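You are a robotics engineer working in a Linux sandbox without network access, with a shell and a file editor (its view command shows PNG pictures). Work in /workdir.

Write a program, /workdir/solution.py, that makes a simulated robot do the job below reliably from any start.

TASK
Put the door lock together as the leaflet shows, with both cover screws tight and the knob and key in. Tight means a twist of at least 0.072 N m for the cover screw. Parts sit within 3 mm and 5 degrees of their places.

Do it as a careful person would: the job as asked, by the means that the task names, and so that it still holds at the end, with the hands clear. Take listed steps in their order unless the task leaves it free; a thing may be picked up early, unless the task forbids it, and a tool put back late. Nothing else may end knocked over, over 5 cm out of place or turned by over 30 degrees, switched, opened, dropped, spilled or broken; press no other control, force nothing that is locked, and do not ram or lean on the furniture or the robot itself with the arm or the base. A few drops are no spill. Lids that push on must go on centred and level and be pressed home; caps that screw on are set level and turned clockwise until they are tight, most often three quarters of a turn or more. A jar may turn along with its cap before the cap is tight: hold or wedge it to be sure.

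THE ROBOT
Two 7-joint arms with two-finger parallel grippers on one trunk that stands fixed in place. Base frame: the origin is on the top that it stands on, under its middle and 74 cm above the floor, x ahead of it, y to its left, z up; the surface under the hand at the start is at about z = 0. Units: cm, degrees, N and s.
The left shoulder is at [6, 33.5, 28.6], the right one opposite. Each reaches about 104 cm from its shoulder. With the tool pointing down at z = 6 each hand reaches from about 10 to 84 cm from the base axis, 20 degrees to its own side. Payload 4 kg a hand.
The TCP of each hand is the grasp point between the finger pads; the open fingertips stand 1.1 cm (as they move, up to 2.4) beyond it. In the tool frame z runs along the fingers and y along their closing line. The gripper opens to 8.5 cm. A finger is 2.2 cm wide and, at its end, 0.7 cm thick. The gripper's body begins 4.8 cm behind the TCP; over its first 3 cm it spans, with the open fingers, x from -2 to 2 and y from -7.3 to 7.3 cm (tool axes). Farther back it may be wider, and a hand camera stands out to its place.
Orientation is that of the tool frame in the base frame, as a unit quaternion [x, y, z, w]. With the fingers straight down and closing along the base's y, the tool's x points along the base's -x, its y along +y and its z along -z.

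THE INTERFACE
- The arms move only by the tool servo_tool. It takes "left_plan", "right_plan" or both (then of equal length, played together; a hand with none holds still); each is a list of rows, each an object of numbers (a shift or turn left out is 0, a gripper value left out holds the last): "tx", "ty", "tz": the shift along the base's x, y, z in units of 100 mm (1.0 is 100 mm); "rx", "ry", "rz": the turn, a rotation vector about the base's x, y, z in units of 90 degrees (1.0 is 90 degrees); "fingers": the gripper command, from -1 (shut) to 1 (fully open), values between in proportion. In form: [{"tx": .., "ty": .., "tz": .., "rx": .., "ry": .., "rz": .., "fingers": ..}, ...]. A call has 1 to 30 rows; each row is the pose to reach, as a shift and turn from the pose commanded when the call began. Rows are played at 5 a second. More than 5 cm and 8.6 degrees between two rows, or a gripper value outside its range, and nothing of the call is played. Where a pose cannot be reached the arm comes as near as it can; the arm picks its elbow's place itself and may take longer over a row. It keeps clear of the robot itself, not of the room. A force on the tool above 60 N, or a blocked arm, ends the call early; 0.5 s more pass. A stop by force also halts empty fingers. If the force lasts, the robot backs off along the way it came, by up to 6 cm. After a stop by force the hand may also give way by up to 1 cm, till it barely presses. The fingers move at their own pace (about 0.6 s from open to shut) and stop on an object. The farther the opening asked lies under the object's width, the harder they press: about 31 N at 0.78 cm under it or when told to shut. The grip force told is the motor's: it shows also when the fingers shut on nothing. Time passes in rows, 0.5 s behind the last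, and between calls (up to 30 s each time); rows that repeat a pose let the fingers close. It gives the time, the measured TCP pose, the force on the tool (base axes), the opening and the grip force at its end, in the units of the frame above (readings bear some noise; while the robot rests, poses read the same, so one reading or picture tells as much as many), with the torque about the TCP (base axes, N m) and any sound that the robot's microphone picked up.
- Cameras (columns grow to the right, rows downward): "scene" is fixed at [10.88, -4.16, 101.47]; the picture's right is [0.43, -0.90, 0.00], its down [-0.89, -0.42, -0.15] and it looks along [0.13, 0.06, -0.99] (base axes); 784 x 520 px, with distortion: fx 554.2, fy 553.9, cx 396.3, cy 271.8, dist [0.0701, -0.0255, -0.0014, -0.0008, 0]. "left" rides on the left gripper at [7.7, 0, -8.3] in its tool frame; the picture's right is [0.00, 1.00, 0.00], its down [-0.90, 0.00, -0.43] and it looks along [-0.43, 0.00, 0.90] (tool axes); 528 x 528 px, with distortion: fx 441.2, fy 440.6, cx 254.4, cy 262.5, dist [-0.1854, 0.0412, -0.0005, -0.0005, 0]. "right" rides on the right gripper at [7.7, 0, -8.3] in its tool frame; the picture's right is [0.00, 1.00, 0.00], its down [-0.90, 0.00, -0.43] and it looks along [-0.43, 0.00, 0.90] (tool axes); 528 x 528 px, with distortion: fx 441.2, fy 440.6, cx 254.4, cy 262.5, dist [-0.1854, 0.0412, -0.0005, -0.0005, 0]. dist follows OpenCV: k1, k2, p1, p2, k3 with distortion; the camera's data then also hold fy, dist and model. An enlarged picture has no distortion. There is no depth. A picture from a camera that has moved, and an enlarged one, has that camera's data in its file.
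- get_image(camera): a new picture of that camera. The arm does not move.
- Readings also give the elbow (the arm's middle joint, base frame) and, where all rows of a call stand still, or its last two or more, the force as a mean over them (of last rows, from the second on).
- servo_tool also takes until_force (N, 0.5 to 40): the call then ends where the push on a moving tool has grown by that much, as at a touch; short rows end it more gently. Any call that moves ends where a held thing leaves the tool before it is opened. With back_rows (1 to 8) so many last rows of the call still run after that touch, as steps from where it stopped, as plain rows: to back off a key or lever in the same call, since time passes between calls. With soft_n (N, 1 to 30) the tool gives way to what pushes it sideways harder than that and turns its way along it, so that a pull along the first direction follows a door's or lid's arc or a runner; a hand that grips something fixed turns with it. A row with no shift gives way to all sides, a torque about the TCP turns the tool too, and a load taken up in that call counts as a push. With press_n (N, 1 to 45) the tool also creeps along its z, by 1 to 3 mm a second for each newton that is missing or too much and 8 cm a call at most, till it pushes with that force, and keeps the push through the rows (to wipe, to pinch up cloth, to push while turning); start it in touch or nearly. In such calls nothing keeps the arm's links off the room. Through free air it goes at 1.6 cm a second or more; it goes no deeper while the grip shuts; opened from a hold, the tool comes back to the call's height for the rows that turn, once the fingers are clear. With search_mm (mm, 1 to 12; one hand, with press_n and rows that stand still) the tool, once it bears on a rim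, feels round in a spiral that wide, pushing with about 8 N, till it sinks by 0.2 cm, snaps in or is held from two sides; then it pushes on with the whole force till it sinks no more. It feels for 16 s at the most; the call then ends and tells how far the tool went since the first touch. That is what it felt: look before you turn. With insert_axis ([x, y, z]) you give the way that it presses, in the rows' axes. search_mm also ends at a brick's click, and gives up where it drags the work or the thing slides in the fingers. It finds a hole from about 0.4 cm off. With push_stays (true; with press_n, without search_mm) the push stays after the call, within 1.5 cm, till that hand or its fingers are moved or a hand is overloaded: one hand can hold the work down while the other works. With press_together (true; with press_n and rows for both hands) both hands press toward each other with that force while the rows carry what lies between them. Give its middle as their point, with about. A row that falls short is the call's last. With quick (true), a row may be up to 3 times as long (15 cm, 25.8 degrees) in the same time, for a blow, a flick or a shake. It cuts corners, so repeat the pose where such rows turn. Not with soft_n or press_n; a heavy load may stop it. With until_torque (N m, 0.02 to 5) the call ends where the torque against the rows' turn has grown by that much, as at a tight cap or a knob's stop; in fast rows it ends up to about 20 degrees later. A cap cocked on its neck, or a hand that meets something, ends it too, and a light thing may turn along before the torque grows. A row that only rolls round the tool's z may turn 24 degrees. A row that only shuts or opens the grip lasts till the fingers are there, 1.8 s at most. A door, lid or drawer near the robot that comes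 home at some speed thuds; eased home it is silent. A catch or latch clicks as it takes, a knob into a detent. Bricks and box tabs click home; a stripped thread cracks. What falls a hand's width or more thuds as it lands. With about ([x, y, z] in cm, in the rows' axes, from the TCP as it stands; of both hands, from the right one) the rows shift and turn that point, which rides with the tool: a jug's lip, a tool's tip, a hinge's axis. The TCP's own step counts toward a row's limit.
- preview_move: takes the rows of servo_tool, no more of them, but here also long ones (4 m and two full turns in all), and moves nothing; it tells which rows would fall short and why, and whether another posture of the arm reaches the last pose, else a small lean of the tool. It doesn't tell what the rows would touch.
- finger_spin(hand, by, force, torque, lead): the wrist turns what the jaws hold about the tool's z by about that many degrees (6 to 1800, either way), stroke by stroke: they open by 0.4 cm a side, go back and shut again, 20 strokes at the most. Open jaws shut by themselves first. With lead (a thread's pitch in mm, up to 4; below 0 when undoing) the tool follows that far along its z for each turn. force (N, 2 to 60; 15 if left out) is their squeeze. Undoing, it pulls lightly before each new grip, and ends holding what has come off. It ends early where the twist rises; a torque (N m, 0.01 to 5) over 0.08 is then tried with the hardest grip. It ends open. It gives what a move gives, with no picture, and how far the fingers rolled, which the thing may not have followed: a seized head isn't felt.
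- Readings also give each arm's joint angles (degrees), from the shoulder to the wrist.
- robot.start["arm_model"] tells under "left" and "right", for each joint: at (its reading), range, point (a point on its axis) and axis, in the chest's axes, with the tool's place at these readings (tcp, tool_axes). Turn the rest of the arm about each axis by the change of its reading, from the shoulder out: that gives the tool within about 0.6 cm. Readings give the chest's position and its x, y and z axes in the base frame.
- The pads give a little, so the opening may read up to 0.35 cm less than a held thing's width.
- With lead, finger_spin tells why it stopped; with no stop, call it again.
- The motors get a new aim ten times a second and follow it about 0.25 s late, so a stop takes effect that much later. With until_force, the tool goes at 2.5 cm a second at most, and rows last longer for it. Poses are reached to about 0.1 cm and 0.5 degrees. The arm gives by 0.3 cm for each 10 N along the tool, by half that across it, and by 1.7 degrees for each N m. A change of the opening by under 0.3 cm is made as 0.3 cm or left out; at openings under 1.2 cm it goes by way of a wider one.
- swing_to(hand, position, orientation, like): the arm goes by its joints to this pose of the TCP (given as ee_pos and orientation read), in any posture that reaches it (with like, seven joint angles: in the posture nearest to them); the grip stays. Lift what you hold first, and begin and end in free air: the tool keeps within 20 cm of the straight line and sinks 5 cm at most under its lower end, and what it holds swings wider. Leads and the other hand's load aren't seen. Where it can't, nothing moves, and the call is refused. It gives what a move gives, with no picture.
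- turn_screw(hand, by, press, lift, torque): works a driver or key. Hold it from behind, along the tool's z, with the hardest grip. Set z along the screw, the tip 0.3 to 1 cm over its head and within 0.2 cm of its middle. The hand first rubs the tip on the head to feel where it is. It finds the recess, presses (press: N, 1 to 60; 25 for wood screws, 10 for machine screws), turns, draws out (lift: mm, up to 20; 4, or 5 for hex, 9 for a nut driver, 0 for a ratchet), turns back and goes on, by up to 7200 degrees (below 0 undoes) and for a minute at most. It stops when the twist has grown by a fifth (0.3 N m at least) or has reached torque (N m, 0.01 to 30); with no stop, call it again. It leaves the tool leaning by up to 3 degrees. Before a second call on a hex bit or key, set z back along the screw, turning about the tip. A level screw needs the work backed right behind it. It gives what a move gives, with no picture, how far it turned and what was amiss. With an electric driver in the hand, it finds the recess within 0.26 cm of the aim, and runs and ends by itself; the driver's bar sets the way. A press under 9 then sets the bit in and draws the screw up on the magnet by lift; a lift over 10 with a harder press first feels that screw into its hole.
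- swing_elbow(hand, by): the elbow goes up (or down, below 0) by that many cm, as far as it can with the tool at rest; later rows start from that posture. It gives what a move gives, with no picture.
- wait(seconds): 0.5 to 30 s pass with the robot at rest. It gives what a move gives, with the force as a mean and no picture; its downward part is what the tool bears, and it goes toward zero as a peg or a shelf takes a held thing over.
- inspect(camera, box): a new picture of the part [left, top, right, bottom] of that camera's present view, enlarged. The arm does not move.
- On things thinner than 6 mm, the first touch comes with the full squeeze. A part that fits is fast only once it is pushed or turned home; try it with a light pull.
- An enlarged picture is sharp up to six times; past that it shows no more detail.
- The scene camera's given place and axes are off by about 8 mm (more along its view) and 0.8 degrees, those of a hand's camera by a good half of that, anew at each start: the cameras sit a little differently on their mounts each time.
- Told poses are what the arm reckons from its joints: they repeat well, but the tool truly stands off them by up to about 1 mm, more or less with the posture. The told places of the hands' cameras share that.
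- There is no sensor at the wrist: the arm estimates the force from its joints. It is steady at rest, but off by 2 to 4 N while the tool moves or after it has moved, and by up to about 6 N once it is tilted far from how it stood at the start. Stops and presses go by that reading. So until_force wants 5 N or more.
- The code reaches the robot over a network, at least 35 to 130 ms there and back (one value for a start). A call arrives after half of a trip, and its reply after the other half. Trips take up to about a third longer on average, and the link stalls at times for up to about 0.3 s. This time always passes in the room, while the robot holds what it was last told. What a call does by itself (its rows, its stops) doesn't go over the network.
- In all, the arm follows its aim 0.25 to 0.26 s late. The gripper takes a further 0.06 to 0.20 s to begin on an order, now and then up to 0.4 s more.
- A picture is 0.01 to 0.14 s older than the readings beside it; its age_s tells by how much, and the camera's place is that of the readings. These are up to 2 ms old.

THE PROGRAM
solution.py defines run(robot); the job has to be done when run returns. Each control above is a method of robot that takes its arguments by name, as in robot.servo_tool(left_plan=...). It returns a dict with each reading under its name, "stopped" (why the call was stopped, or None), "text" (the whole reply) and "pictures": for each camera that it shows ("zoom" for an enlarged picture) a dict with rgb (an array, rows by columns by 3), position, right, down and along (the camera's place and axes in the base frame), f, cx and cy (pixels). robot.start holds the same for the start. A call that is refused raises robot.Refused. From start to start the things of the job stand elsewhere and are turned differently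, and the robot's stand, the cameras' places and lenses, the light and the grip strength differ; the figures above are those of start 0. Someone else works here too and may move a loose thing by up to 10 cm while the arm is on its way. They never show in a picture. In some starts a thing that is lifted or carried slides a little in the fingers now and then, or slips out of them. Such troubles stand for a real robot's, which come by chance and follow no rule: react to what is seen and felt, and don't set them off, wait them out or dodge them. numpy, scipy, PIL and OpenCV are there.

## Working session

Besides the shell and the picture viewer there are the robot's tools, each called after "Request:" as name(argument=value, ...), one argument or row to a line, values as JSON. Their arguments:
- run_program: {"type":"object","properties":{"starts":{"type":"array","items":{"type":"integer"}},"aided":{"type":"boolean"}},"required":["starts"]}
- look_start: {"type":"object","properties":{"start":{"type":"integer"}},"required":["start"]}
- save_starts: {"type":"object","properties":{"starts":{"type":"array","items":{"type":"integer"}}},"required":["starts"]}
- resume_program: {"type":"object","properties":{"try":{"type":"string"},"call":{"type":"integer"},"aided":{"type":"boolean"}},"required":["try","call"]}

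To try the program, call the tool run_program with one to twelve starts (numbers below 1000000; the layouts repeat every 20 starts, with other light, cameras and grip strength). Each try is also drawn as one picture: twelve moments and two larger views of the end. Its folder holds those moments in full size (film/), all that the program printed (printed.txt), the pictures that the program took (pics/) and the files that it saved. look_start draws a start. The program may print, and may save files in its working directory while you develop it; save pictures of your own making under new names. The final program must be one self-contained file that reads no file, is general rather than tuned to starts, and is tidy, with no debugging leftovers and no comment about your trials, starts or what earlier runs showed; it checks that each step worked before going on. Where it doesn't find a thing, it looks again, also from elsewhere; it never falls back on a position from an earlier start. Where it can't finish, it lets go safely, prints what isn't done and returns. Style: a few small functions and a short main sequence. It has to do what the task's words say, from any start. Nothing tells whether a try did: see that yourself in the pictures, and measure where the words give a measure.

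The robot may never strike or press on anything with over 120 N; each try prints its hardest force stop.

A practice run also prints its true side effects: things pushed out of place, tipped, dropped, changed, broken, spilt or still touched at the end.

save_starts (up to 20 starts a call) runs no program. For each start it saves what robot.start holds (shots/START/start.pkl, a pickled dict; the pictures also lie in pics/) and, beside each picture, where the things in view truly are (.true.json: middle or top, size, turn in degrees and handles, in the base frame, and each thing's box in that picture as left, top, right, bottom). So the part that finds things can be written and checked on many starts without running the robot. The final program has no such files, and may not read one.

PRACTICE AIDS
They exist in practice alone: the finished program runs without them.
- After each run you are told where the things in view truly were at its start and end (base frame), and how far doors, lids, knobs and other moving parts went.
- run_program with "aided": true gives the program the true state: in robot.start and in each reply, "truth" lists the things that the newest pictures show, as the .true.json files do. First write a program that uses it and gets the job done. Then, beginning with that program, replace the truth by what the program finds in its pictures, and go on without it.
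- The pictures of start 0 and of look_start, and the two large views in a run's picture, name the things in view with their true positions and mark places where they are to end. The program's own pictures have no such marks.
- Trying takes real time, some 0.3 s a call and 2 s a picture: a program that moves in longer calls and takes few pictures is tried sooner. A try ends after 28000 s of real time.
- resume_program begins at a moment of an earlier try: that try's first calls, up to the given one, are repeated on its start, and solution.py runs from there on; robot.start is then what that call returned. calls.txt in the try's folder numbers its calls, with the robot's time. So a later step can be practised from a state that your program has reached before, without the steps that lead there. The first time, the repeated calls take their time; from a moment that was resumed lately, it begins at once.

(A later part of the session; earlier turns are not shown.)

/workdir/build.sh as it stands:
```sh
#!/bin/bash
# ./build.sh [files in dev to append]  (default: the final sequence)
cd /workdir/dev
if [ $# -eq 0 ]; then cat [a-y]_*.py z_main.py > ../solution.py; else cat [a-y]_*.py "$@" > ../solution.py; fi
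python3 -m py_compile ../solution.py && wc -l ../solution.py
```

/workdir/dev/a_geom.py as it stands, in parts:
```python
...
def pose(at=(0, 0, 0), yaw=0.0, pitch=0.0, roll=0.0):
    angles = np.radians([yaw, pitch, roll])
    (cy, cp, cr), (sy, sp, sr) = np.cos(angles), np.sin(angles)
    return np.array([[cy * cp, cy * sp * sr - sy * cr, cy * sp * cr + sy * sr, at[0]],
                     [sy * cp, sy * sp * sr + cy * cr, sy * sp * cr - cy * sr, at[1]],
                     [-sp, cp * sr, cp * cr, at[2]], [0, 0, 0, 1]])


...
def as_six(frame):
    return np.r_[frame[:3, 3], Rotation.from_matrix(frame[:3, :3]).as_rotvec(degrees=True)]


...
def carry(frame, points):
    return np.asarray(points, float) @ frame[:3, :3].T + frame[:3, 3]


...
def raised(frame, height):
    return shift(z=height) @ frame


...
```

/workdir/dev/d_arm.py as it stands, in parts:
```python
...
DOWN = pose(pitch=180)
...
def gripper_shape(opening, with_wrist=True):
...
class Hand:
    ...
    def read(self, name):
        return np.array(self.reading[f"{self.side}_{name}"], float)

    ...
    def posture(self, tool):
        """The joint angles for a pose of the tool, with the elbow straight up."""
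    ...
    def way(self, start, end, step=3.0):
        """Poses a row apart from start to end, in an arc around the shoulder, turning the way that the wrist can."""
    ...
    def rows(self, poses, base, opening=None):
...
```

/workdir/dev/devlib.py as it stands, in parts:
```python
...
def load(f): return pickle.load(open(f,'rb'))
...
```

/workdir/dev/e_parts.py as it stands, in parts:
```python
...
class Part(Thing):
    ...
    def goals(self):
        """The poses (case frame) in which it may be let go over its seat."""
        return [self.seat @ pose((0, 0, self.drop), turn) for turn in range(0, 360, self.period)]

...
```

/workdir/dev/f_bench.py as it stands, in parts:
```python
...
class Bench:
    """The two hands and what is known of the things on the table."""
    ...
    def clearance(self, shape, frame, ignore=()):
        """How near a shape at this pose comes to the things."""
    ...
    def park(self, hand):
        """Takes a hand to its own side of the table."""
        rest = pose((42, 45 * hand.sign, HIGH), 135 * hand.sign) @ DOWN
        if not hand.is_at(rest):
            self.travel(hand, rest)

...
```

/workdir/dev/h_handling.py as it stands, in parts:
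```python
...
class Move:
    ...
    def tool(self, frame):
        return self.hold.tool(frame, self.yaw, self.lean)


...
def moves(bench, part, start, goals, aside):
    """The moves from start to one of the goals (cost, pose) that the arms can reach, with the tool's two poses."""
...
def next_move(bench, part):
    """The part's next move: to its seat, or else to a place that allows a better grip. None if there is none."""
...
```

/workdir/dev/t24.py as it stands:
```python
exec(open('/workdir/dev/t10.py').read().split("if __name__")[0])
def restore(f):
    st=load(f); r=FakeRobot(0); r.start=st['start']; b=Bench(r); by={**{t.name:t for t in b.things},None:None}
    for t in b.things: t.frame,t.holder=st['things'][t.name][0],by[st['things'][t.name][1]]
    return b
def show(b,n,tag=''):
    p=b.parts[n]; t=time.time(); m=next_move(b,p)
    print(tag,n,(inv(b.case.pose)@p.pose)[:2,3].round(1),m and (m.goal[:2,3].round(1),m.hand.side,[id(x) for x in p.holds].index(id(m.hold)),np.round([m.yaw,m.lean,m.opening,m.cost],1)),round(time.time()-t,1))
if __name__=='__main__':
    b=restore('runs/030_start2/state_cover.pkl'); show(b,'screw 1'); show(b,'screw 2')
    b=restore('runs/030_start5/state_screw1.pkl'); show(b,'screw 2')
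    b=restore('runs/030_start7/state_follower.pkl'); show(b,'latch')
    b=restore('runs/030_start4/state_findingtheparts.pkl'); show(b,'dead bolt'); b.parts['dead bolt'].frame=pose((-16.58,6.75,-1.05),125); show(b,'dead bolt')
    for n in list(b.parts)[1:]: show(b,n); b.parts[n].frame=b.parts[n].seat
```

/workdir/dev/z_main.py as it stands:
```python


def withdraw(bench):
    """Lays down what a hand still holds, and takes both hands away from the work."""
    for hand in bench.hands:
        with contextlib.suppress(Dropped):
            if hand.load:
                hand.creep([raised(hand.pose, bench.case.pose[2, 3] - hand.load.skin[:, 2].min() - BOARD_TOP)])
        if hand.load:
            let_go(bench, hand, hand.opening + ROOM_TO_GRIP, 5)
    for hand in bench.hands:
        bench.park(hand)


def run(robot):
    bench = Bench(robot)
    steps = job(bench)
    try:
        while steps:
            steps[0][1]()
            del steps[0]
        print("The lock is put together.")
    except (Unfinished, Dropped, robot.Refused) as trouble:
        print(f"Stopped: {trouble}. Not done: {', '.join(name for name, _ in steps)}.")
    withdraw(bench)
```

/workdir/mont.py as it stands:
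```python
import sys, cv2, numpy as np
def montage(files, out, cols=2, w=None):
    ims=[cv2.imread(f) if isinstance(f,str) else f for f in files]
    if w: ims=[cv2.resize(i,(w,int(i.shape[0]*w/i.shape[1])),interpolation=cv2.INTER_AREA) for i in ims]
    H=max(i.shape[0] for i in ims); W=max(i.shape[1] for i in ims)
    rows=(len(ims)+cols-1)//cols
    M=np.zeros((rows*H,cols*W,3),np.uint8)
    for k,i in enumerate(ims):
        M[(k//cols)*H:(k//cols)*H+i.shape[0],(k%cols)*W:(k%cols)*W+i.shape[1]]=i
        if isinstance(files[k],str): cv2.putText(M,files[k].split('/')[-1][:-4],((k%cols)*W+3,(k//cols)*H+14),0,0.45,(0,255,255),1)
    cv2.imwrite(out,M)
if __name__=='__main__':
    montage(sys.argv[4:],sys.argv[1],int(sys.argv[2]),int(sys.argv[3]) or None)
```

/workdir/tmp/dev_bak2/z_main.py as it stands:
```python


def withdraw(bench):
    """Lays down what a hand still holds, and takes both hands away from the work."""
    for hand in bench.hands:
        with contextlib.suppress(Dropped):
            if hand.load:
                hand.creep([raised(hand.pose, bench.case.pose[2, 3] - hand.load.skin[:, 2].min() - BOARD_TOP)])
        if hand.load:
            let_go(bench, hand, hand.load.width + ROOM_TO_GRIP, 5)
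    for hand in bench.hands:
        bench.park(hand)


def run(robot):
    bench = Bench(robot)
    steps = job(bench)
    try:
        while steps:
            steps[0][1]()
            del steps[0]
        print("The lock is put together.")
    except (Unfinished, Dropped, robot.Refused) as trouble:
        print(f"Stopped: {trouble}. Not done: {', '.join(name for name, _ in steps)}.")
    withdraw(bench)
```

View /workdir/tmp/m.png

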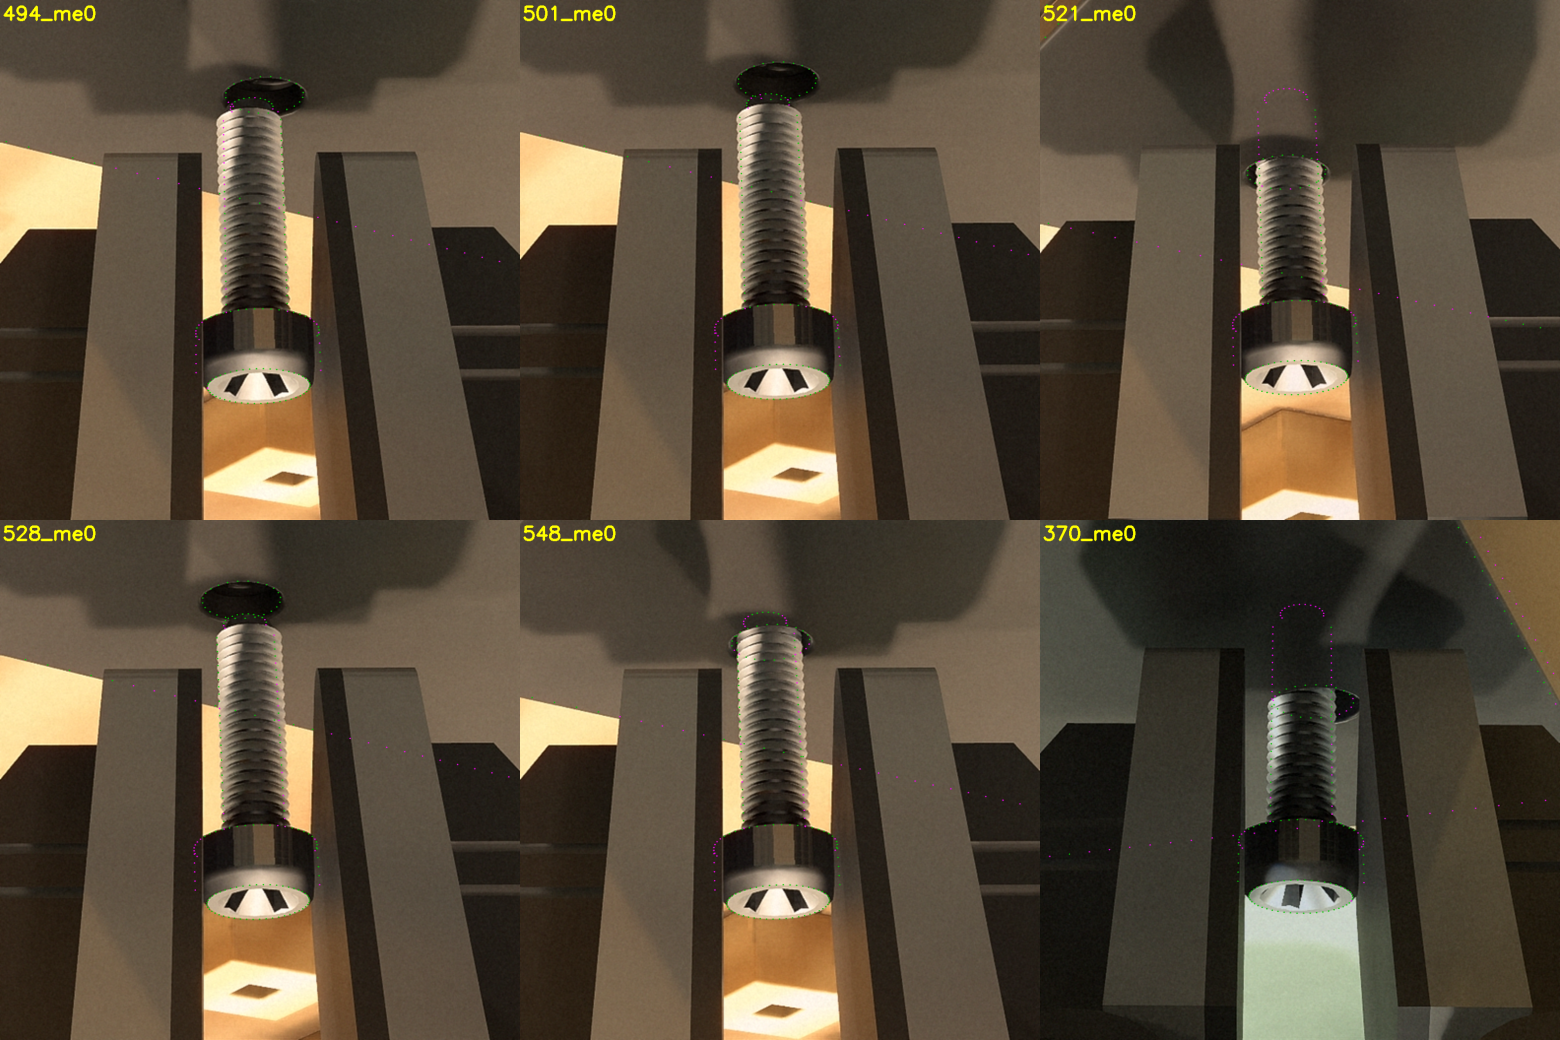

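```bash
cd /workdir && cat > dev/t28.py <<'E'
exec(open('/workdir/dev/devlib.py').read())
import glob
for f in sorted(glob.glob('runs/03[03]_*/state_cover.pkl')):
    st=load(f); print(f[5:16],(as_six(st['things']['cover'][0])-[0,0,2.3,0,0,0]).round(2))
E
python3 dev/t28.py; python3 sm.py runs/030_*
```

```text
030_start0/ [ 0.02 -0.06 -0.1   0.05  0.01 -0.79]
030_start1/ [ 0.05 -0.01 -0.06  0.01 -0.03 -0.45]
030_start2/ [-0.02 -0.03  0.06  0.   -0.02 -0.43]
030_start3/ [ 0.   -0.07 -0.08 -0.02  0.    0.14]
030_start5/ [-0.03  0.02 -0.02  0.04 -0.01 -0.53]
030_start8/ [-0.1   0.09 -0.07  0.01 -0.   -0.06]
033_start4/ [-0.09  0.06  0.01 -0.    0.    0.05]
033_start6/ [-0.03  0.13 -0.12  0.05 -0.02 -0.34]
033_start7/ [ 0.03  0.11  0.09  0.   -0.06 -0.11]
033_start8/ [ 0.07 -0.    0.03  0.05 -0.04 -0.06]
033_start9/ [ 0.07  0.13  0.06 -0.01 -0.01 -0.61]
030_start0 465 fin:N10 dea lev1 lev2 lev3:p2 fol lat cov:s8 scr1:p2s7 scr2 tig:s1 kno key:s2
030_start1 439 fin:N20 dea:s2 lev1 lev2 lev3 fol:s1 lat:s4 cov:s2 scr1:p2 scr2:p2 tig:s1 kno:s1 key
030_start2 322 fin:N17 dea lev1 lev2 lev3 fol lat:s1 cov:s16 FAIL scr1:f3N3
030_start3 426 fin:N6 dea lev1 lev2 lev3 fol:s1 lat cov:s1 scr1:p2f1s4N1 scr2:p2s1 tig:s1 kno key
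030_start4 87 fin:N11 FAIL dea:f1N1
030_start5 322 fin:N17 dea:s1 lev1 lev2 lev3 fol lat cov:s5 scr1:p2s1 FAIL scr2:N1
030_start7 325 fin:N18 dea:p3D2N28 lev1 lev2 lev3 fol FAIL lat:f6s9
030_start8 437 fin:N7 dea:s1 lev1 lev2 lev3 fol:s2 lat:s9 cov:s15 FAIL scr1:p3f1s11N6
```

```bash
cd /workdir && ls runs/033_start4/ runs/033_start4/film | tr '\n' ' '; sed -n '366,376p' runs/033_start4/calls.txt; ls runs/033_start4/pics | tail -3
```

```text
runs/033_start4/: calls.txt film film.png fits log.txt pics printed.txt solution.py state_cover.pkl state_deadbolt.pkl state_findingtheparts.pkl state_follower.pkl state_latch.pkl state_lever1.pkl state_lever2.pkl state_lever3.pkl state_screw1.pkl  runs/033_start4/film: 00_0s.png 01_47s.png 02_82s.png 03_118s.png 04_159s.png 05_233s.png 06_292s.png 07_435s.png 08_562s.png 09_769s.png 10_907s.png 11_1059s.png 366 698.5 s servo_tool
367 708.2 s servo_tool
368 713.9 s servo_tool
369 715.9 s servo_tool
370 716.0 s inspect
371 717.8 s servo_tool
372 722.4 s swing_to
373 724.0 s servo_tool
374 728.0 s swing_to
375 729.5 s servo_tool
376 729.6 s get_image
536_zoom.png
543_zoom.json
543_zoom.png
```

```bash
cd /workdir && python3 - <<'E'
from mont import montage
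import cv2
montage([cv2.imread('runs/033_start4/film/'+f) for f in ('09_769s.png','10_907s.png')],'tmp/m.png',2,700)
E
cat > dev/t29.py <<'E'
exec(open('/workdir/dev/t24.py').read().rsplit("if __name__",1)[0])
b=restore('runs/033_start4/state_screw1.pkl'); p=b.parts['screw 2']; m=next_move(b,p); T=m.tool(p.pose); print(m.hand.side,m.yaw,m.lean,T.round(2))
g=gripper_shape(round(m.opening,1))
for h in (0,2,5,8,12,16,20,25): print(h,round(b.clearance(g,raised(T,h),[p]),2),carry(raised(T,h),(0,0,-31)).round(1))
E
python3 dev/t29.py
```

```text
left -4.078001637524821 -30 [[ -0.86   0.07   0.5   35.47]
 [  0.06   1.    -0.04 -37.74]
 [ -0.5    0.    -0.87   3.65]
 [  0.     0.     0.     1.  ]]
0 0.13 [ 20.  -36.6  30.5]
2 0.48 [ 20.  -36.6  32.5]
5 0.66 [ 20.  -36.6  35.5]
8 1.19 [ 20.  -36.6  38.5]
12 1.72 [ 20.  -36.6  42.5]
16 1.68 [ 20.  -36.6  46.5]
20 1.71 [ 20.  -36.6  50.5]
25 2.0 [ 20.  -36.6  55.5]
```

View /workdir/tmp/m.png

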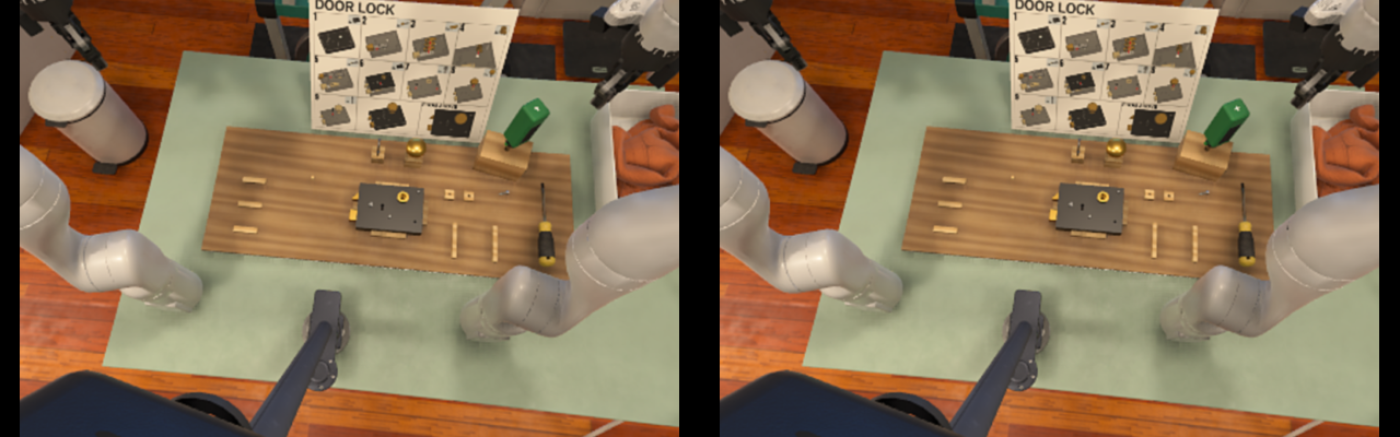

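```bash
cd /workdir && grep -H ' travel ' runs/033_*/log.txt | grep -v start4 | cut -c10-130; grep -H 'PLAN lever' runs/033_start{4,8,9}/log.txt | cut -c10-140; grep -rl -i 'preview' dev/*.py runs/*/solution.py | head -3; grep -h -i -A3 'preview' runs/*/printed.txt | head -20 | cut -c1-400
```

```text
start6/log.txt:[118] travel r [32.2 26.8 10.1] err 0.10 0.3 [ 84  63  50  53 -44  79  44] drift 50
start6/log.txt:[125] travel r [31.5 -4.2  7.7] err 0.04 0.2 [ 84  39  52 118 -44  46  86] drift 52
start6/log.txt:[284] travel r [33.6 -0.5  8.4] err 0.18 0.5 [ 38  60 -48  82  50  92   2] drift 48
start6/log.txt:[311] travel r [33.6 -0.5  8.6] err 0.09 0.4 [ 37  59 -48  83  49  90   3] drift 48
start6/log.txt:[462] travel r [29.5 16.2 10.2] err 0.10 0.5 [ 30  82 -64  43  18  99 113] drift 63
start7/log.txt:[119] travel r [32.2 26.9 10.2] err 0.06 0.3 [ 85  64  53  52 -47  81  45] drift 53
start7/log.txt:[126] travel r [31.6 -4.2  7.8] err 0.05 0.1 [ 87  41  58 118 -48  48  89] drift 57
start8/log.txt:[82] travel r [33.5 26.7 10.2] err 0.08 0.2 [ 50  65 -46  49  42  79   6] drift 46
start8/log.txt:[89] travel r [26.7 -4.3  7.7] err 0.04 0.3 [ 19  39 -51 121  46  42 -10] drift 50
start8/log.txt:[249] travel r [27.7 -0.9  8.7] err 0.26 0.2 [106  46  43 109   2  46  68] drift 43
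start9/log.txt:[148] travel r [26.5  5.8  7.9] err 0.07 0.2 [ 33  37 -36 114  35  30  -2] drift 46
start9/log.txt:[257] travel r [30.9 17.6  5.1] err 0.33 0.4 [ 78  50  38  97 -66  50 -74] drift 37
start9/log.txt:[271] travel r [28.6  9.8  8.6] err 0.31 0.6 [ 54  65 -42  63  44  98   4] drift 41
start9/log.txt:[394] travel r [25.9 -2.4 27.2] err 0.04 0.1 [ 18  15 -49 101  12  69  10] drift 48
start4/log.txt:[89] PLAN lever 1 4.40 31.05 0.80 | -0.0 0.0 -0.0 -> [-2.4  0. ] left hold 0 [89.9  0.   3.8  1.2]
start4/log.txt:[112] PLAN lever 2 -1.80 31.05 0.80 | -0.0 -0.0 0.0 -> [-2.4  0. ] right hold 0 [270.    0.    3.8   1.2]
start4/log.txt:[137] PLAN lever 3 -8.00 31.05 0.80 | 0.0 0.0 0.0 -> [-2.4  0. ] right hold 0 [269.8   0.    3.8   1.2]
start8/log.txt:[77] PLAN lever 1 4.40 31.05 0.80 | -0.0 0.0 -0.0 -> [-2.4  0. ] right hold 0 [269.9   0.    3.8   1.2]
start8/log.txt:[102] PLAN lever 2 -1.80 31.05 0.80 | 0.0 -0.0 -0.0 -> [-2.4  0. ] right hold 0 [269.6   0.    3.8   1.2]
start8/log.txt:[125] PLAN lever 3 -8.00 31.05 0.80 | -0.0 0.0 -0.0 -> [-2.4  0. ] right hold 0 [269.6   0.    3.8   1.1]
start9/log.txt:[92] PLAN lever 1 4.40 31.05 0.80 | 0.0 -0.0 0.0 -> [-2.4  0. ] right hold 0 [269.8  10.    3.8   1.5]
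start9/log.txt:[115] PLAN lever 2 -1.80 31.05 0.80 | -0.0 0.0 -0.0 -> [-2.4  0. ] right hold 0 [269.9  10.    3.8   1.3]
start9/log.txt:[138] PLAN lever 3 -8.00 31.05 0.80 | 0.0 0.0 0.0 -> [-2.4  0. ] right hold 0 [269.9  10.    3.8   1.3]
dev/exp3.py
runs/006_start8/solution.py
runs/008_start12/solution.py
```

```bash
cd /workdir && cat runs/006_start8/printed.txt | cut -c1-500 | head -12; grep -n preview dev/exp3.py; cat > dev/t30.py <<'E'
exec(open('/workdir/dev/t24.py').read().rsplit("if __name__",1)[0])
for k in (9,8,6):
  b=restore(f'runs/033_start{k}/state_deadbolt.pkl')
  for n in ('lever 1','lever 2','lever 3'):
    p=b.parts[n]; o=sorted(moves(b,p,p.pose,[(0,g) for g in p.goals()],False),key=lambda o:o[0].cost)
    for h in b.hands:
        m,t,s=next(x for x in o if x[0].hand is h); print(k,n,h.side,round(m.cost,2),round(m.yaw),m.lean,h.posture(t).round(),h.posture(s).round(), carry(t,(0,0,-31)).round())
E
python3 dev/t30.py
```

```text
right go [ 32 -25  38] err [ 0.   -0.04 -0.03] [0.  0.3 0.1] F [1.9, 0.9, -0.7] w 8.52 None q [-48.5, -9.3, -53.5, 97.3, -7.5, 87.9, 175.5]
left go [32 14 28] err [ 0.04 -0.08  0.05] [0.1 0.1 0. ] F [0.3, -1.5, 0.7] w 8.52 None q [20.2, 4.5, -16.8, 107.4, 1.4, 68.1, 142.5]
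right go [ 32 -12  38] err [ 0.01 -0.05  0.03] [ 0.3 -0.2 -0.3] F [1.2, 1.9, -1.5] w 8.52 None q [142.2, -60.5, 42.4, 107.1, 44.0, 88.3, 175.4]
right go [ 32 -12  38] err [-0.01  0.12 -0.06] [0.  0.2 0.3] F [-1.3, 0.4, -0.3] w 8.52 None q [138.7, -90.8, 27.4, 125.8, 57.3, 73.8, 168.8]
left go [32 14 28] err [-0.02  0.02  0.  ] [0. 0. 0.] F [-0.1, -1.4, 0.3] w 8.52 None q [20.3, 4.7, -16.9, 107.1, 1.5, 68.3, 142.4]
left go [32 14 28] err [-0.02  0.02  0.01] [0. 0. 0.] F [-0.1, -1.4, 0.2] w 0.0 None q [20.3, 4.7, -16.9, 107.1, 1.5, 68.3, 142.4]
left go [32 14 28] err [ 0.01 -0.01 -0.03] [-0.2  0.   0.2] F [-1.8, 0.4, 1.2] w 0.0 None q [24.7, 4.5, -12.2, 107.2, 1.1, 68.4, 52.9]
left go [32 14 28] err [ 0.01 -0.01 -0.03] [-0.2  0.   0.2] F [-1.8, 0.4, 1.2] w 2.07 None q [24.7, 4.5, -12.2, 107.2, 1.1, 68.4, 52.9]
left go [32 14 28] err [ 0.01 -0.03  0.06] [-0.1 -0.1 -0.3] F [-0.4, 0.5, 0.8] w 4.28 None q [24.7, 4.5, -12.2, 107.4, 1.1, 68.2, 52.4]
left go [32 14 28] err [-0.04  0.01  0.02] [ 0.4 -0.1  0.2] F [-0.9, -0.8, 0.8] w 6.39 None q [24.4, 4.4, -12.1, 107.5, 0.6, 68.0, 53.5]
left go [32 14 28] err [0.06 0.03 0.  ] [ 0.   0.3 -0.3] F [-0.2, 0.0, 1.5] w 8.48 None q [24.8, 4.3, -12.3, 107.5, 1.2, 68.0, 52.3]
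right go [ 32 -25  38] err [ 0.03 -0.03  0.02] [-0.5 -0.1 -0. ] F [-1.2, -0.5, 0.2] w 8.52 None q [114.6, -57.2, 26.6, 118.0, 44.5, 90.9, 140.5]
26:    r = robot.preview_move(left_plan=[dict(rz=-1.0), dict(rz=-2.0), dict(rz=-2.5)])
28:    r = robot.preview_move(left_plan=[dict(tx=-2.4,ty=-0.5), dict(tx=-2.4,ty=-0.5,tz=-0.7), dict(tx=-3.0,ty=-0.5,tz=-0.7)])
30:    r = robot.preview_move(left_plan=[dict(tx=0.3)])
9 lever 1 left 1.53 90 10 [-19.  30.   0. 136. -29.  20. 137.] [ 47.  30.   0. 134. -38.  11.  80.] [33. 42. 35.]
9 lever 1 right 1.47 270 10 [67. 71.  0. 33. -4. 67. 24.] [ 59.  36.   0. 116. -15.  20.  44.] [33. 31. 35.]
9 lever 2 left 2.65 270 -20 [-35.  31.   0. 142. -42.  24. -13.] [  39.   30.    0.  141. -104.   16.  -26.] [27. 48. 33.]
9 lever 2 right 1.33 270 10 [72. 67.  0. 43. -3. 61. 19.] [ 59.  35.   0. 116. -15.  21.  44.] [27. 31. 35.]Traceback (most recent call last):
  File "/workdir/dev/t30.py", line 7, in <module>
    m,t,s=next(x for x in o if x[0].hand is h); print(k,n,h.side,round(m.cost,2),round(m.yaw),m.lean,h.posture(t).round(),h.posture(s).round(), carry(t,(0,0,-31)).round())
          ~~~~^^^^^^^^^^^^^^^^^^^^^^^^^^^^^^^^
StopIteration
```

```bash
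cd /workdir && cat > dev/exp12.py <<'E'

def run(robot):
    b = Bench(robot)
    for h in b.hands: b.park(h)
    def pv(h, T, tag):
        up = raised(T, max(0, 32 - T[2, 3])); poses = h.way(h.pose, up, 6) + h.way(up, T, 6)
        poses = poses[::len(poses) // 25 + 1] + [T]
        t = time.time(); r = robot.preview_move(**h.rows(poses, h.pose))
        print(tag, len(poses), round(time.time() - t, 1), {k: v for k, v in r.items() if k not in h.reading or k == 'stopped'}, r['text'][:330])
    L, R = b.hands
    pv(L, pose((35.5, -37.7, 3.65), -4, -30) @ DOWN, 'bad')
    pv(R, pose((21, 38.5, 4), 270, 10) @ DOWN, 'lever')
    pv(L, pose((34, 0, 4), 90) @ DOWN, 'good')
E
./build.sh debug.py exp12.py
```

```text
1606 ../solution.py
```

Request:
run_program(
  starts=[4],
  aided=true,
)

```text
start 4: the program ran to its end; ended at 15 s after 9 calls; force stops 0; side effects: none; picture: runs/034_start4/film.png
truly, at the start (base frame, cm): dead bolt middle [13.7, -3.7, 1.6], turned 35.0 degrees; lock lever middle [21.0, 21.2, 2.0], turned -90.0 degrees; lock lever middle [27.2, 21.2, 2.0], turned -90.0 degrees; lock lever middle [33.4, 21.2, 2.0], turned -90.0 degrees; latch follower middle [35.6, 26.6, 2.2], turned -135.0 degrees; spring latch middle [41.0, 13.0, 1.9], turned -99.0 degrees; lock cover middle [23.0, -31.0, 2.9], turned -90.0 degrees; door knob middle [42.5, -16.0, 5.1], turned -90.0 degrees; door key middle [42.7, -7.5, 4.8], turned -90.0 degrees; cover screw middle [35.7, -37.8, 1.3], turned 44.0 degrees; cover screw middle [45.4, -20.7, 1.3], turned -50.0 degrees; electric cross screwdriver middle [41.9, -36.5, 16.9], turned -90.0 degrees; way bar (green end pushed in: it drives in; red: o middle [41.4, -36.5, 11.8], slid to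 0.5 (shut -0.5, open 0.5); tool block middle [42.0, -36.5, 4.5], turned -90.0 degrees; lock leaflet middle [58.7, -11.5, 13.3], turned -90.0 degrees; lock work board middle [31.5, -11.5, 2.3], turned -90.0 degrees
truly, at the end (base frame, cm): dead bolt middle [13.7, -3.7, 1.6], turned 35.0 degrees; lock lever middle [21.0, 21.2, 2.0], turned -90.0 degrees; lock lever middle [27.2, 21.2, 2.0], turned -90.0 degrees; lock lever middle [33.4, 21.2, 2.0], turned -90.0 degrees; latch follower middle [35.6, 26.6, 2.2], turned -135.0 degrees; spring latch middle [41.0, 13.0, 1.9], turned -99.0 degrees; lock cover middle [23.0, -31.0, 2.9], turned -90.0 degrees; door knob middle [42.5, -16.0, 5.1], turned -90.0 degrees; door key middle [42.7, -7.5, 4.8], turned -90.0 degrees; cover screw middle [35.7, -37.8, 1.3], turned 44.0 degrees; cover screw middle [45.4, -20.7, 1.3], turned -50.0 degrees; electric cross screwdriver middle [41.9, -36.5, 16.9], turned -90.0 degrees; way bar (green end pushed in: it drives in; red: o middle [41.4, -36.5, 11.8], slid to 0.5 (shut -0.5, open 0.5); tool block middle [42.0, -36.5, 4.5], turned -90.0 degrees; cross screwdriver middle [29.0, -46.5, 2.5], turned 0.0 degrees; washing tub middle [43.5, -67.5, 5.0], turned -90.0 degrees
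truly, parts that move: way bar (green end pushed in: it drives in; red: o slides from -5 (shut) to 5 (open) mm: 5 at the start, 5 to 5 on the way, 5 at the end
bad 14 1.0 {'stopped': None, 'left hand would fall short': 'row 10, 11, 12 (row 10: joint 4 at its end (1 is at the shoulder); short by 10.8 cm and 13.0 degrees; another posture of the arm reaches the last pose)'} left hand would fall short: row 10, 11, 12 (row 10: joint 4 at its end (1 is at the shoulder); short by 10.8 cm and 13.0 degrees; another posture of the arm reaches the last pose)
lever 15 0.7 {'stopped': None, 'right hand would fall short': 'row 11 (row 11: joint 4 at its end (1 is at the shoulder); short by 2.5 cm and 1.0 degrees; another posture of the arm reaches the last pose)'} right hand would fall short: row 11 (row 11: joint 4 at its end (1 is at the shoulder); short by 2.5 cm and 1.0 degrees; another posture of the arm reaches the last pose)
good 15 0.2 {'stopped': None, 'every row is in reach': ''} every row is in reach
```

```bash
cd /workdir && sed -n '/===== lever3/,/===== cover/p' runs/033_start4/log.txt | grep -v -e ' reg ' -e 'was asked' -e shut -e pick | cut -c1-150 | grep -v 'examine.*(3: 1.00' | tail -42; python3 -c "
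import pickle;s=pickle.load(open('shots/0/start.pkl','rb'));print(s['arm_model']['left']['range'])"
```

```text
[215]   REFUSED swing_to it found no way there; nothing moved
[217] examine cover l 0.93 (3: 0.95) 0.95 -5.92 -19.54 1.18 | -0.0 0.0 -0.1 0.95
[219] examine cover l 0.91 (3: 0.91) 0.91 -5.91 -19.54 1.23 | 0.0 -0.0 -0.0 0.91
[221] creep 1.71 True left [ 0.01 -0.   -0.05] F [-0.3 -0.6  1.9]
[225] measure 0.33 (56: 0.96) 0.12 hand 0.15 0.16 -0.25 | 0.4 -2.8 -2.7  off 0.23 0.16 1.93 | 0.2 -3.0 -3.0 w 2.53
[228] measure 0.77 0.79 hand 0.04 -0.02 0.07 | 0.1 0.5 -0.1  off -0.02 0.02 2.23 | 0.2 0.8 0.2 w 2.53
[231] measure 0.86 0.95 hand 0.01 0.06 0.01 | -0.1 -0.3 -0.1  off 0.01 0.01 0.74 | -0.1 -0.4 -0.3 w 2.53
[233] creep 0.73 True left [0.01 0.   0.26] F [-1.  -0.4  4.3]
[234] feel went [-0.07 -0.01 -0.19] F [ 1.  -1.2  5.3]
[236] measure 0.59 (56: 0.92) 0.27 hand 0.02 -0.03 0.26 | 1.5 -0.6 -0.2  off -0.01 0.01 0.16 | 1.0 -0.9 -0.6 w 2.53
[238] travel l [ 31.8 -13.9   8.5] err 0.26 0.3 [ 47  44 -10  88  -9  48  87] drift 10
[240] measure 0.93 0.94 hand -0.04 0.08 -0.09 | -0.1 -0.2 -0.0  off -0.18 0.04 2.30 | -0.3 -0.3 -0.2 w 2.53
[243] measure 0.82 0.90 hand -0.05 -0.08 0.08 | -0.0 0.0 -0.1  off 0.28 0.10 0.70 | -0.0 0.1 -0.1 w 2.53
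[245] creep 0.84 False left [0.02 0.02 0.59] F [-0.1  0.2 -1. ]
[246] feel went [-0.02 -0.01 -0.19] F [-1.5  0.6  5.6]
[247] feel went [-0.27  0.04  0.04] F [ 0.3 -3.6  5.5]
[248] feel went [-0.23  0.1  -0.02] F [ 0.4 -4.6  4.6]
[250] measure 0.49 (56: 0.96) 0.22 hand -0.10 -0.21 0.18 | -3.2 3.4 -0.4  off -0.67 -0.18 0.48 | -3.6 3.3 1.3 w 2.53
[254] measure 0.48 0.74 hand -0.06 -0.04 -0.02 | -3.7 3.1 0.0  off 0.04 0.11 2.03 | -3.5 2.9 0.1 w 2.53
[257] measure 0.94 0.95 hand 0.02 -0.02 -0.01 | -1.6 0.7 -0.0  off 0.04 0.04 2.12 | -1.5 0.6 0.1 w 2.53
[260] measure 0.95 0.95 hand 0.00 -0.00 -0.03 | -0.0 -0.1 -0.0  off 0.27 -0.07 0.73 | -0.1 -0.0 0.0 w 2.53
[262] creep 0.80 False left [ 0.09 -0.1   0.7 ] F [ 0.1 -0.8  0.2]
[263] feel went [ 0.03  0.08 -0.17] F [-3.1  1.2  7.6]
[264] feel went [-0.3   0.05  0.  ] F [-0.5 -0.6  5. ]
[265] feel went [-0.08  0.05 -0.01] F [ 0.9 -4.   3.3]
[267] measure 0.35 (56: 0.94) 0.15 hand -0.22 -0.19 0.13 | -2.7 2.5 0.3  off -0.45 -0.08 0.53 | -2.7 2.3 -0.4 w 2.53
[269] travel l [ 31.2 -14.    8.2] err 0.29 0.6 [ 55  46 -12  82  11  56  65] drift 11
[271] measure 0.81 0.94 hand 0.05 0.03 -0.01 | -1.4 1.9 -1.0  off 0.01 0.24 2.00 | -0.9 2.0 -0.7 w 2.53
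[274] measure 0.89 0.88 hand -0.01 -0.01 -0.05 | -0.2 0.1 0.0  off -0.02 0.05 0.66 | -0.3 -0.1 0.1 w 2.53
[276] creep 0.81 False left [0.02 0.01 0.65] F [-0.2  1.3 -0.3]
[277] feel went [-0.09  0.   -0.02] F [ 0.8 -2.4  5.7]
[278] feel went [ 0.07 -0.13  0.02] F [ 1.8 -0.1  5.3]
[279] feel went [-0.17  0.13  0.01] F [-1.9 -1.9  5.7]
[281] measure 0.36 (56: 0.93) 0.21 hand -0.21 -0.20 -0.03 | -3.1 3.5 1.0  off -0.27 -0.11 0.49 | -3.6 3.1 -1.2 w 2.53
[283] travel l [ 31.1 -14.    8.4] err 0.29 0.8 [ 60  48 -12  80  18  60  57] drift 11
[285] measure 0.56 0.74 hand 0.02 -0.07 -0.05 | -2.7 2.5 -0.4  off -0.48 0.02 2.08 | -1.9 2.4 -0.3 w 2.53
[288] measure 0.84 0.88 hand -0.06 -0.03 0.02 | -0.5 0.7 0.1  off -0.06 -0.02 2.24 | -0.6 0.8 0.2 w 2.53
[291] measure 0.82 0.83 hand -0.08 0.02 -0.04 | 0.0 0.3 0.0  off -0.00 -0.03 0.73 | 0.0 0.4 -0.2 w 2.53
[293] creep 0.77 True left [0.08 0.06 0.11] F [2.1 1.8 1. ]
[295] measure 0.85 0.86 hand 0.03 0.03 0.03 | 0.2 -0.3 0.1  off 0.03 0.07 0.04 | 0.1 -0.3 0.2 w 2.53
[299] examine cover l 0.86 (3: 0.87) 0.87 -0.09 0.06 2.31 | -0.0 0.0 0.1 0.87
[299] ===== cover t 578.3
[[-175.0, 175.0], [-126.0, 126.0], [-175.0, 175.0], [2.0, 145.0], [-175.0, 175.0], [-117.0, 117.0], [-175.0, 175.0]]
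```

```bash
cd /workdir && sed -n '/===== lever3/,/===== cover/p' runs/033_start4/log.txt | grep -e ' reg ' -e 'examine fol' -e 'examine lat' | cut -c1-110; for k in 6 7 8 9; do echo $k;  sed -n '/===== latch/,/===== cover/p' runs/033_start$k/log.txt | grep -e ' reg ' -e creep -e feel -e measure | cut -c1-130 | sed 's/hand.*off/off/'; done
```

```text
[164] examine follower r 0.89 (4: 0.89) 0.88 6.52 38.12 0.04 | 0.0 0.0 -45.3 0.89
[166] examine follower r 0.92 (4: 0.92) 0.92 6.51 38.11 0.05 | 0.0 0.0 -45.7 0.92
[172]  reg 0.88 0.88 0.01 0.01 -0.01 | 0.0 0.0 -0.0
[175]  reg 0.88 0.88 -0.00 -0.00 -0.02 | 0.0 0.0 0.0
[179]  reg 0.88 0.88 0.02 0.02 0.01 | 0.0 0.0 -0.0
[183]  reg 0.88 0.88 -0.02 -0.03 -0.02 | -0.0 0.0 0.0
[184] examine follower r 0.93 (4: 0.93) 0.93 2.40 -2.66 0.07 | 0.0 -0.0 -0.5 0.93
[190] examine latch l 0.79 (3: 0.79) 0.79 11.26 20.35 -0.04 | 0.0 0.0 -9.4 0.79
[192] examine latch l 0.83 (3: 0.84) 0.84 11.27 20.35 -0.01 | 0.0 0.0 -9.3 0.84
[197]  reg 0.87 0.87 -0.05 0.01 0.01 | 0.0 -0.0 -0.0
[200]  reg 0.87 0.87 0.01 -0.00 -0.01 | -0.0 -0.0 -0.0
[204]  reg 0.90 0.90 0.01 0.00 -0.01 | 0.0 0.0 0.0
[208]  reg 0.86 0.86 -0.01 0.01 -0.02 | 0.0 0.0 0.0
[209] examine latch l 0.83 (3: 0.83) 0.83 2.36 -1.90 0.38 | 0.0 0.0 0.2 0.83
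[213]  reg 0.68 0.69 0.01 0.04 0.03 | -0.0 0.0 0.0
[224]  reg 0.00 0.18 0.00 0.00 0.00 | 0.0 -0.0 -0.0
[227]  reg 0.33 0.28 0.00 0.00 0.00 | 0.0 -0.0 -0.0
[230]  reg 0.00 0.50 0.00 0.00 0.00 | 0.0 -0.0 -0.0
[235]  reg 0.63 0.63 0.00 -0.04 0.03 | 0.0 0.0 -0.2
[239]  reg 0.00 0.27 0.00 0.00 0.00 | -0.0 0.0 0.0
[242]  reg 0.25 0.65 -0.27 -0.10 0.02 | -0.0 0.0 -0.2
[249]  reg 0.29 0.20 -0.00 0.00 -0.00 | -0.0 -0.0 -0.0
[253]  reg 0.32 0.34 -0.00 0.00 -0.00 | -0.0 -0.0 -0.0
[256]  reg 0.15 0.38 -0.00 0.00 -0.00 | -0.0 -0.0 -0.0
[259]  reg 0.34 0.77 -0.34 0.06 -0.01 | 0.0 0.0 -0.0
[266]  reg 0.31 0.40 0.00 0.00 -0.00 | 0.0 -0.0 -0.0
[270]  reg 0.36 0.43 0.00 0.00 -0.00 | 0.0 -0.0 -0.0
[273]  reg 0.17 0.42 0.00 0.00 -0.00 | 0.0 -0.0 -0.0
[280]  reg 0.19 0.34 0.00 0.00 -0.00 | 0.0 -0.0 -0.0
[284]  reg 0.21 0.59 0.44 0.17 -0.06 | 0.0 -0.0 0.1
[287]  reg 0.57 0.38 0.01 -0.00 -0.03 | -0.0 -0.0 0.2
[290]  reg 0.35 0.53 -0.00 0.00 0.00 | 0.0 -0.0 -0.0
[294]  reg 0.62 0.63 0.07 0.01 -0.00 | -0.0 0.0 0.0
[298]  reg 0.63 0.63 0.13 -0.00 0.03 | -0.0 -0.0 0.2
6
[227]  reg 0.75 0.75 -0.00 0.02 -0.01 | -0.0 0.0 -0.0
[233] creep 1.75 True left [-0.05  0.11 -0.05] F [ 1.3 -0.1  0.9]
[236]  reg 0.22 0.30 0.00 0.00 0.00 | -0.0 -0.0 -0.0
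[237] measure 0.53 0.74 off 0.02 -0.01 2.18 | 0.2 0.4 0.1 w 2.53
[239]  reg 0.57 0.28 -0.14 -0.01 -0.01 | 0.0 0.0 -0.0
[240] measure 0.86 0.87 off 0.16 0.02 0.82 | -0.3 -0.2 -0.4 w 2.53
[242] creep 0.78 False left [0.07 0.02 0.17] F [ 0.4 -2.1 -1.5]
[243] feel went [ 0.03 -0.03 -0.1 ] F [ 3.8 -2.4  6.5]
[244]  reg 0.52 0.52 -0.00 0.00 0.00 | 0.0 -0.0 0.0
[245] measure 0.60 (56: 0.78) 0.16 off 0.16 0.08 -0.00 | 0.7 -0.9 -1.6 w 2.53
[248]  reg 0.49 0.55 0.06 -0.03 0.13 | 0.0 0.0 -0.1
7
[286]  reg 0.79 0.79 -0.02 -0.01 0.01 | -0.0 -0.0 -0.0
[294] creep 1.71 True left [-0.05 -0.08 -0.09] F [-0.3  2.1  1.9]
[297]  reg 0.37 0.37 0.00 0.00 -0.00 | -0.0 0.0 -0.0
[298] measure 0.61 0.74 off 0.04 0.08 2.29 | 0.5 -0.1 -0.6 w 2.52
[300]  reg 0.65 0.56 -0.16 -0.01 -0.01 | 0.0 0.0 0.3
[301] measure 0.86 0.86 off 0.17 0.02 0.79 | -0.2 -0.4 -0.6 w 2.52
[303] creep 0.97 True left [ 0.03 -0.09  0.2 ] F [2.4 1.5 3.2]
[304] feel went [-0.06  0.01 -0.12] F [ 8.1 -3.7  5.3]
[305]  reg 0.46 0.49 -0.00 -0.00 0.00 | 0.0 0.0 -0.0
[306] measure 0.42 (56: 0.87) 0.31 off 0.06 0.07 0.01 | -0.1 0.1 -0.7 w 2.52
[309]  reg 0.70 0.58 0.02 -0.00 -0.09 | 0.0 0.0 -0.5
8
[197]  reg 0.74 0.74 -0.03 -0.01 -0.05 | -0.0 0.0 0.0
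[205] creep 1.65 True left [-0.01  0.   -0.1 ] F [-0.1 -1.2  2.8]
[208]  reg 0.36 0.35 -0.00 -0.00 0.00 | -0.0 0.0 0.0
[209] measure 0.62 (56: 0.91) 0.15 off 0.04 0.08 2.24 | 1.1 -2.4 -1.2 w 2.52
[211]  reg 0.44 0.45 -0.00 -0.00 0.00 | -0.0 0.0 0.0
[212] measure 0.84 0.86 off 0.09 0.03 0.69 | -0.1 -0.1 -0.3 w 2.52
[214] creep 0.81 False left [-0.02 -0.02  0.32] F [ 0.4 -0.5 -1.3]
[215] feel went [ 0.    0.03 -0.04] F [ 0.6 -4.   4.5]
[216] feel went [ 0.01  0.06 -0.02] F [-1.1 -5.7  4.9]
[217] feel went [ 0.07  0.06 -0.19] F [ 0.3 -2.   5.1]
[218]  reg 0.72 0.78 0.05 -0.02 0.04 | 0.0 -0.0 0.3
[219] measure 0.48 0.74 off -0.02 0.03 -0.00 | 0.9 -0.3 1.1 w 2.52
[222]  reg 0.71 0.76 -0.07 0.09 -0.07 | 0.0 0.0 0.2
9
[223]  reg 0.71 0.71 -0.01 0.02 0.04 | -0.0 -0.0 0.1
[229] creep 1.61 True left [0.03 0.03 0.01] F [-1.3 -0.8  1.2]
[232]  reg 0.34 0.35 0.00 0.00 0.00 | 0.0 0.0 -0.0
[233] measure 0.89 0.90 off 0.06 -0.01 2.22 | 0.3 -0.9 -1.0 w 2.51
[235]  reg 0.43 0.36 0.00 0.00 0.00 | 0.0 0.0 -0.0
[236] measure 0.86 0.87 off -0.03 -0.04 0.70 | 0.2 0.0 0.3 w 2.51
[238] creep 0.77 True left [-0.    0.01  0.11] F [-2.8  0.7  0.6]
[239]  reg 0.56 0.60 -0.07 -0.11 -0.02 | -0.0 -0.0 0.0
[240] measure 0.84 0.86 off 0.08 0.13 0.02 | -0.0 -0.1 -0.7 w 2.51
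[243]  reg 0.57 0.52 0.00 0.03 -0.03 | -0.0 -0.0 -0.1
```

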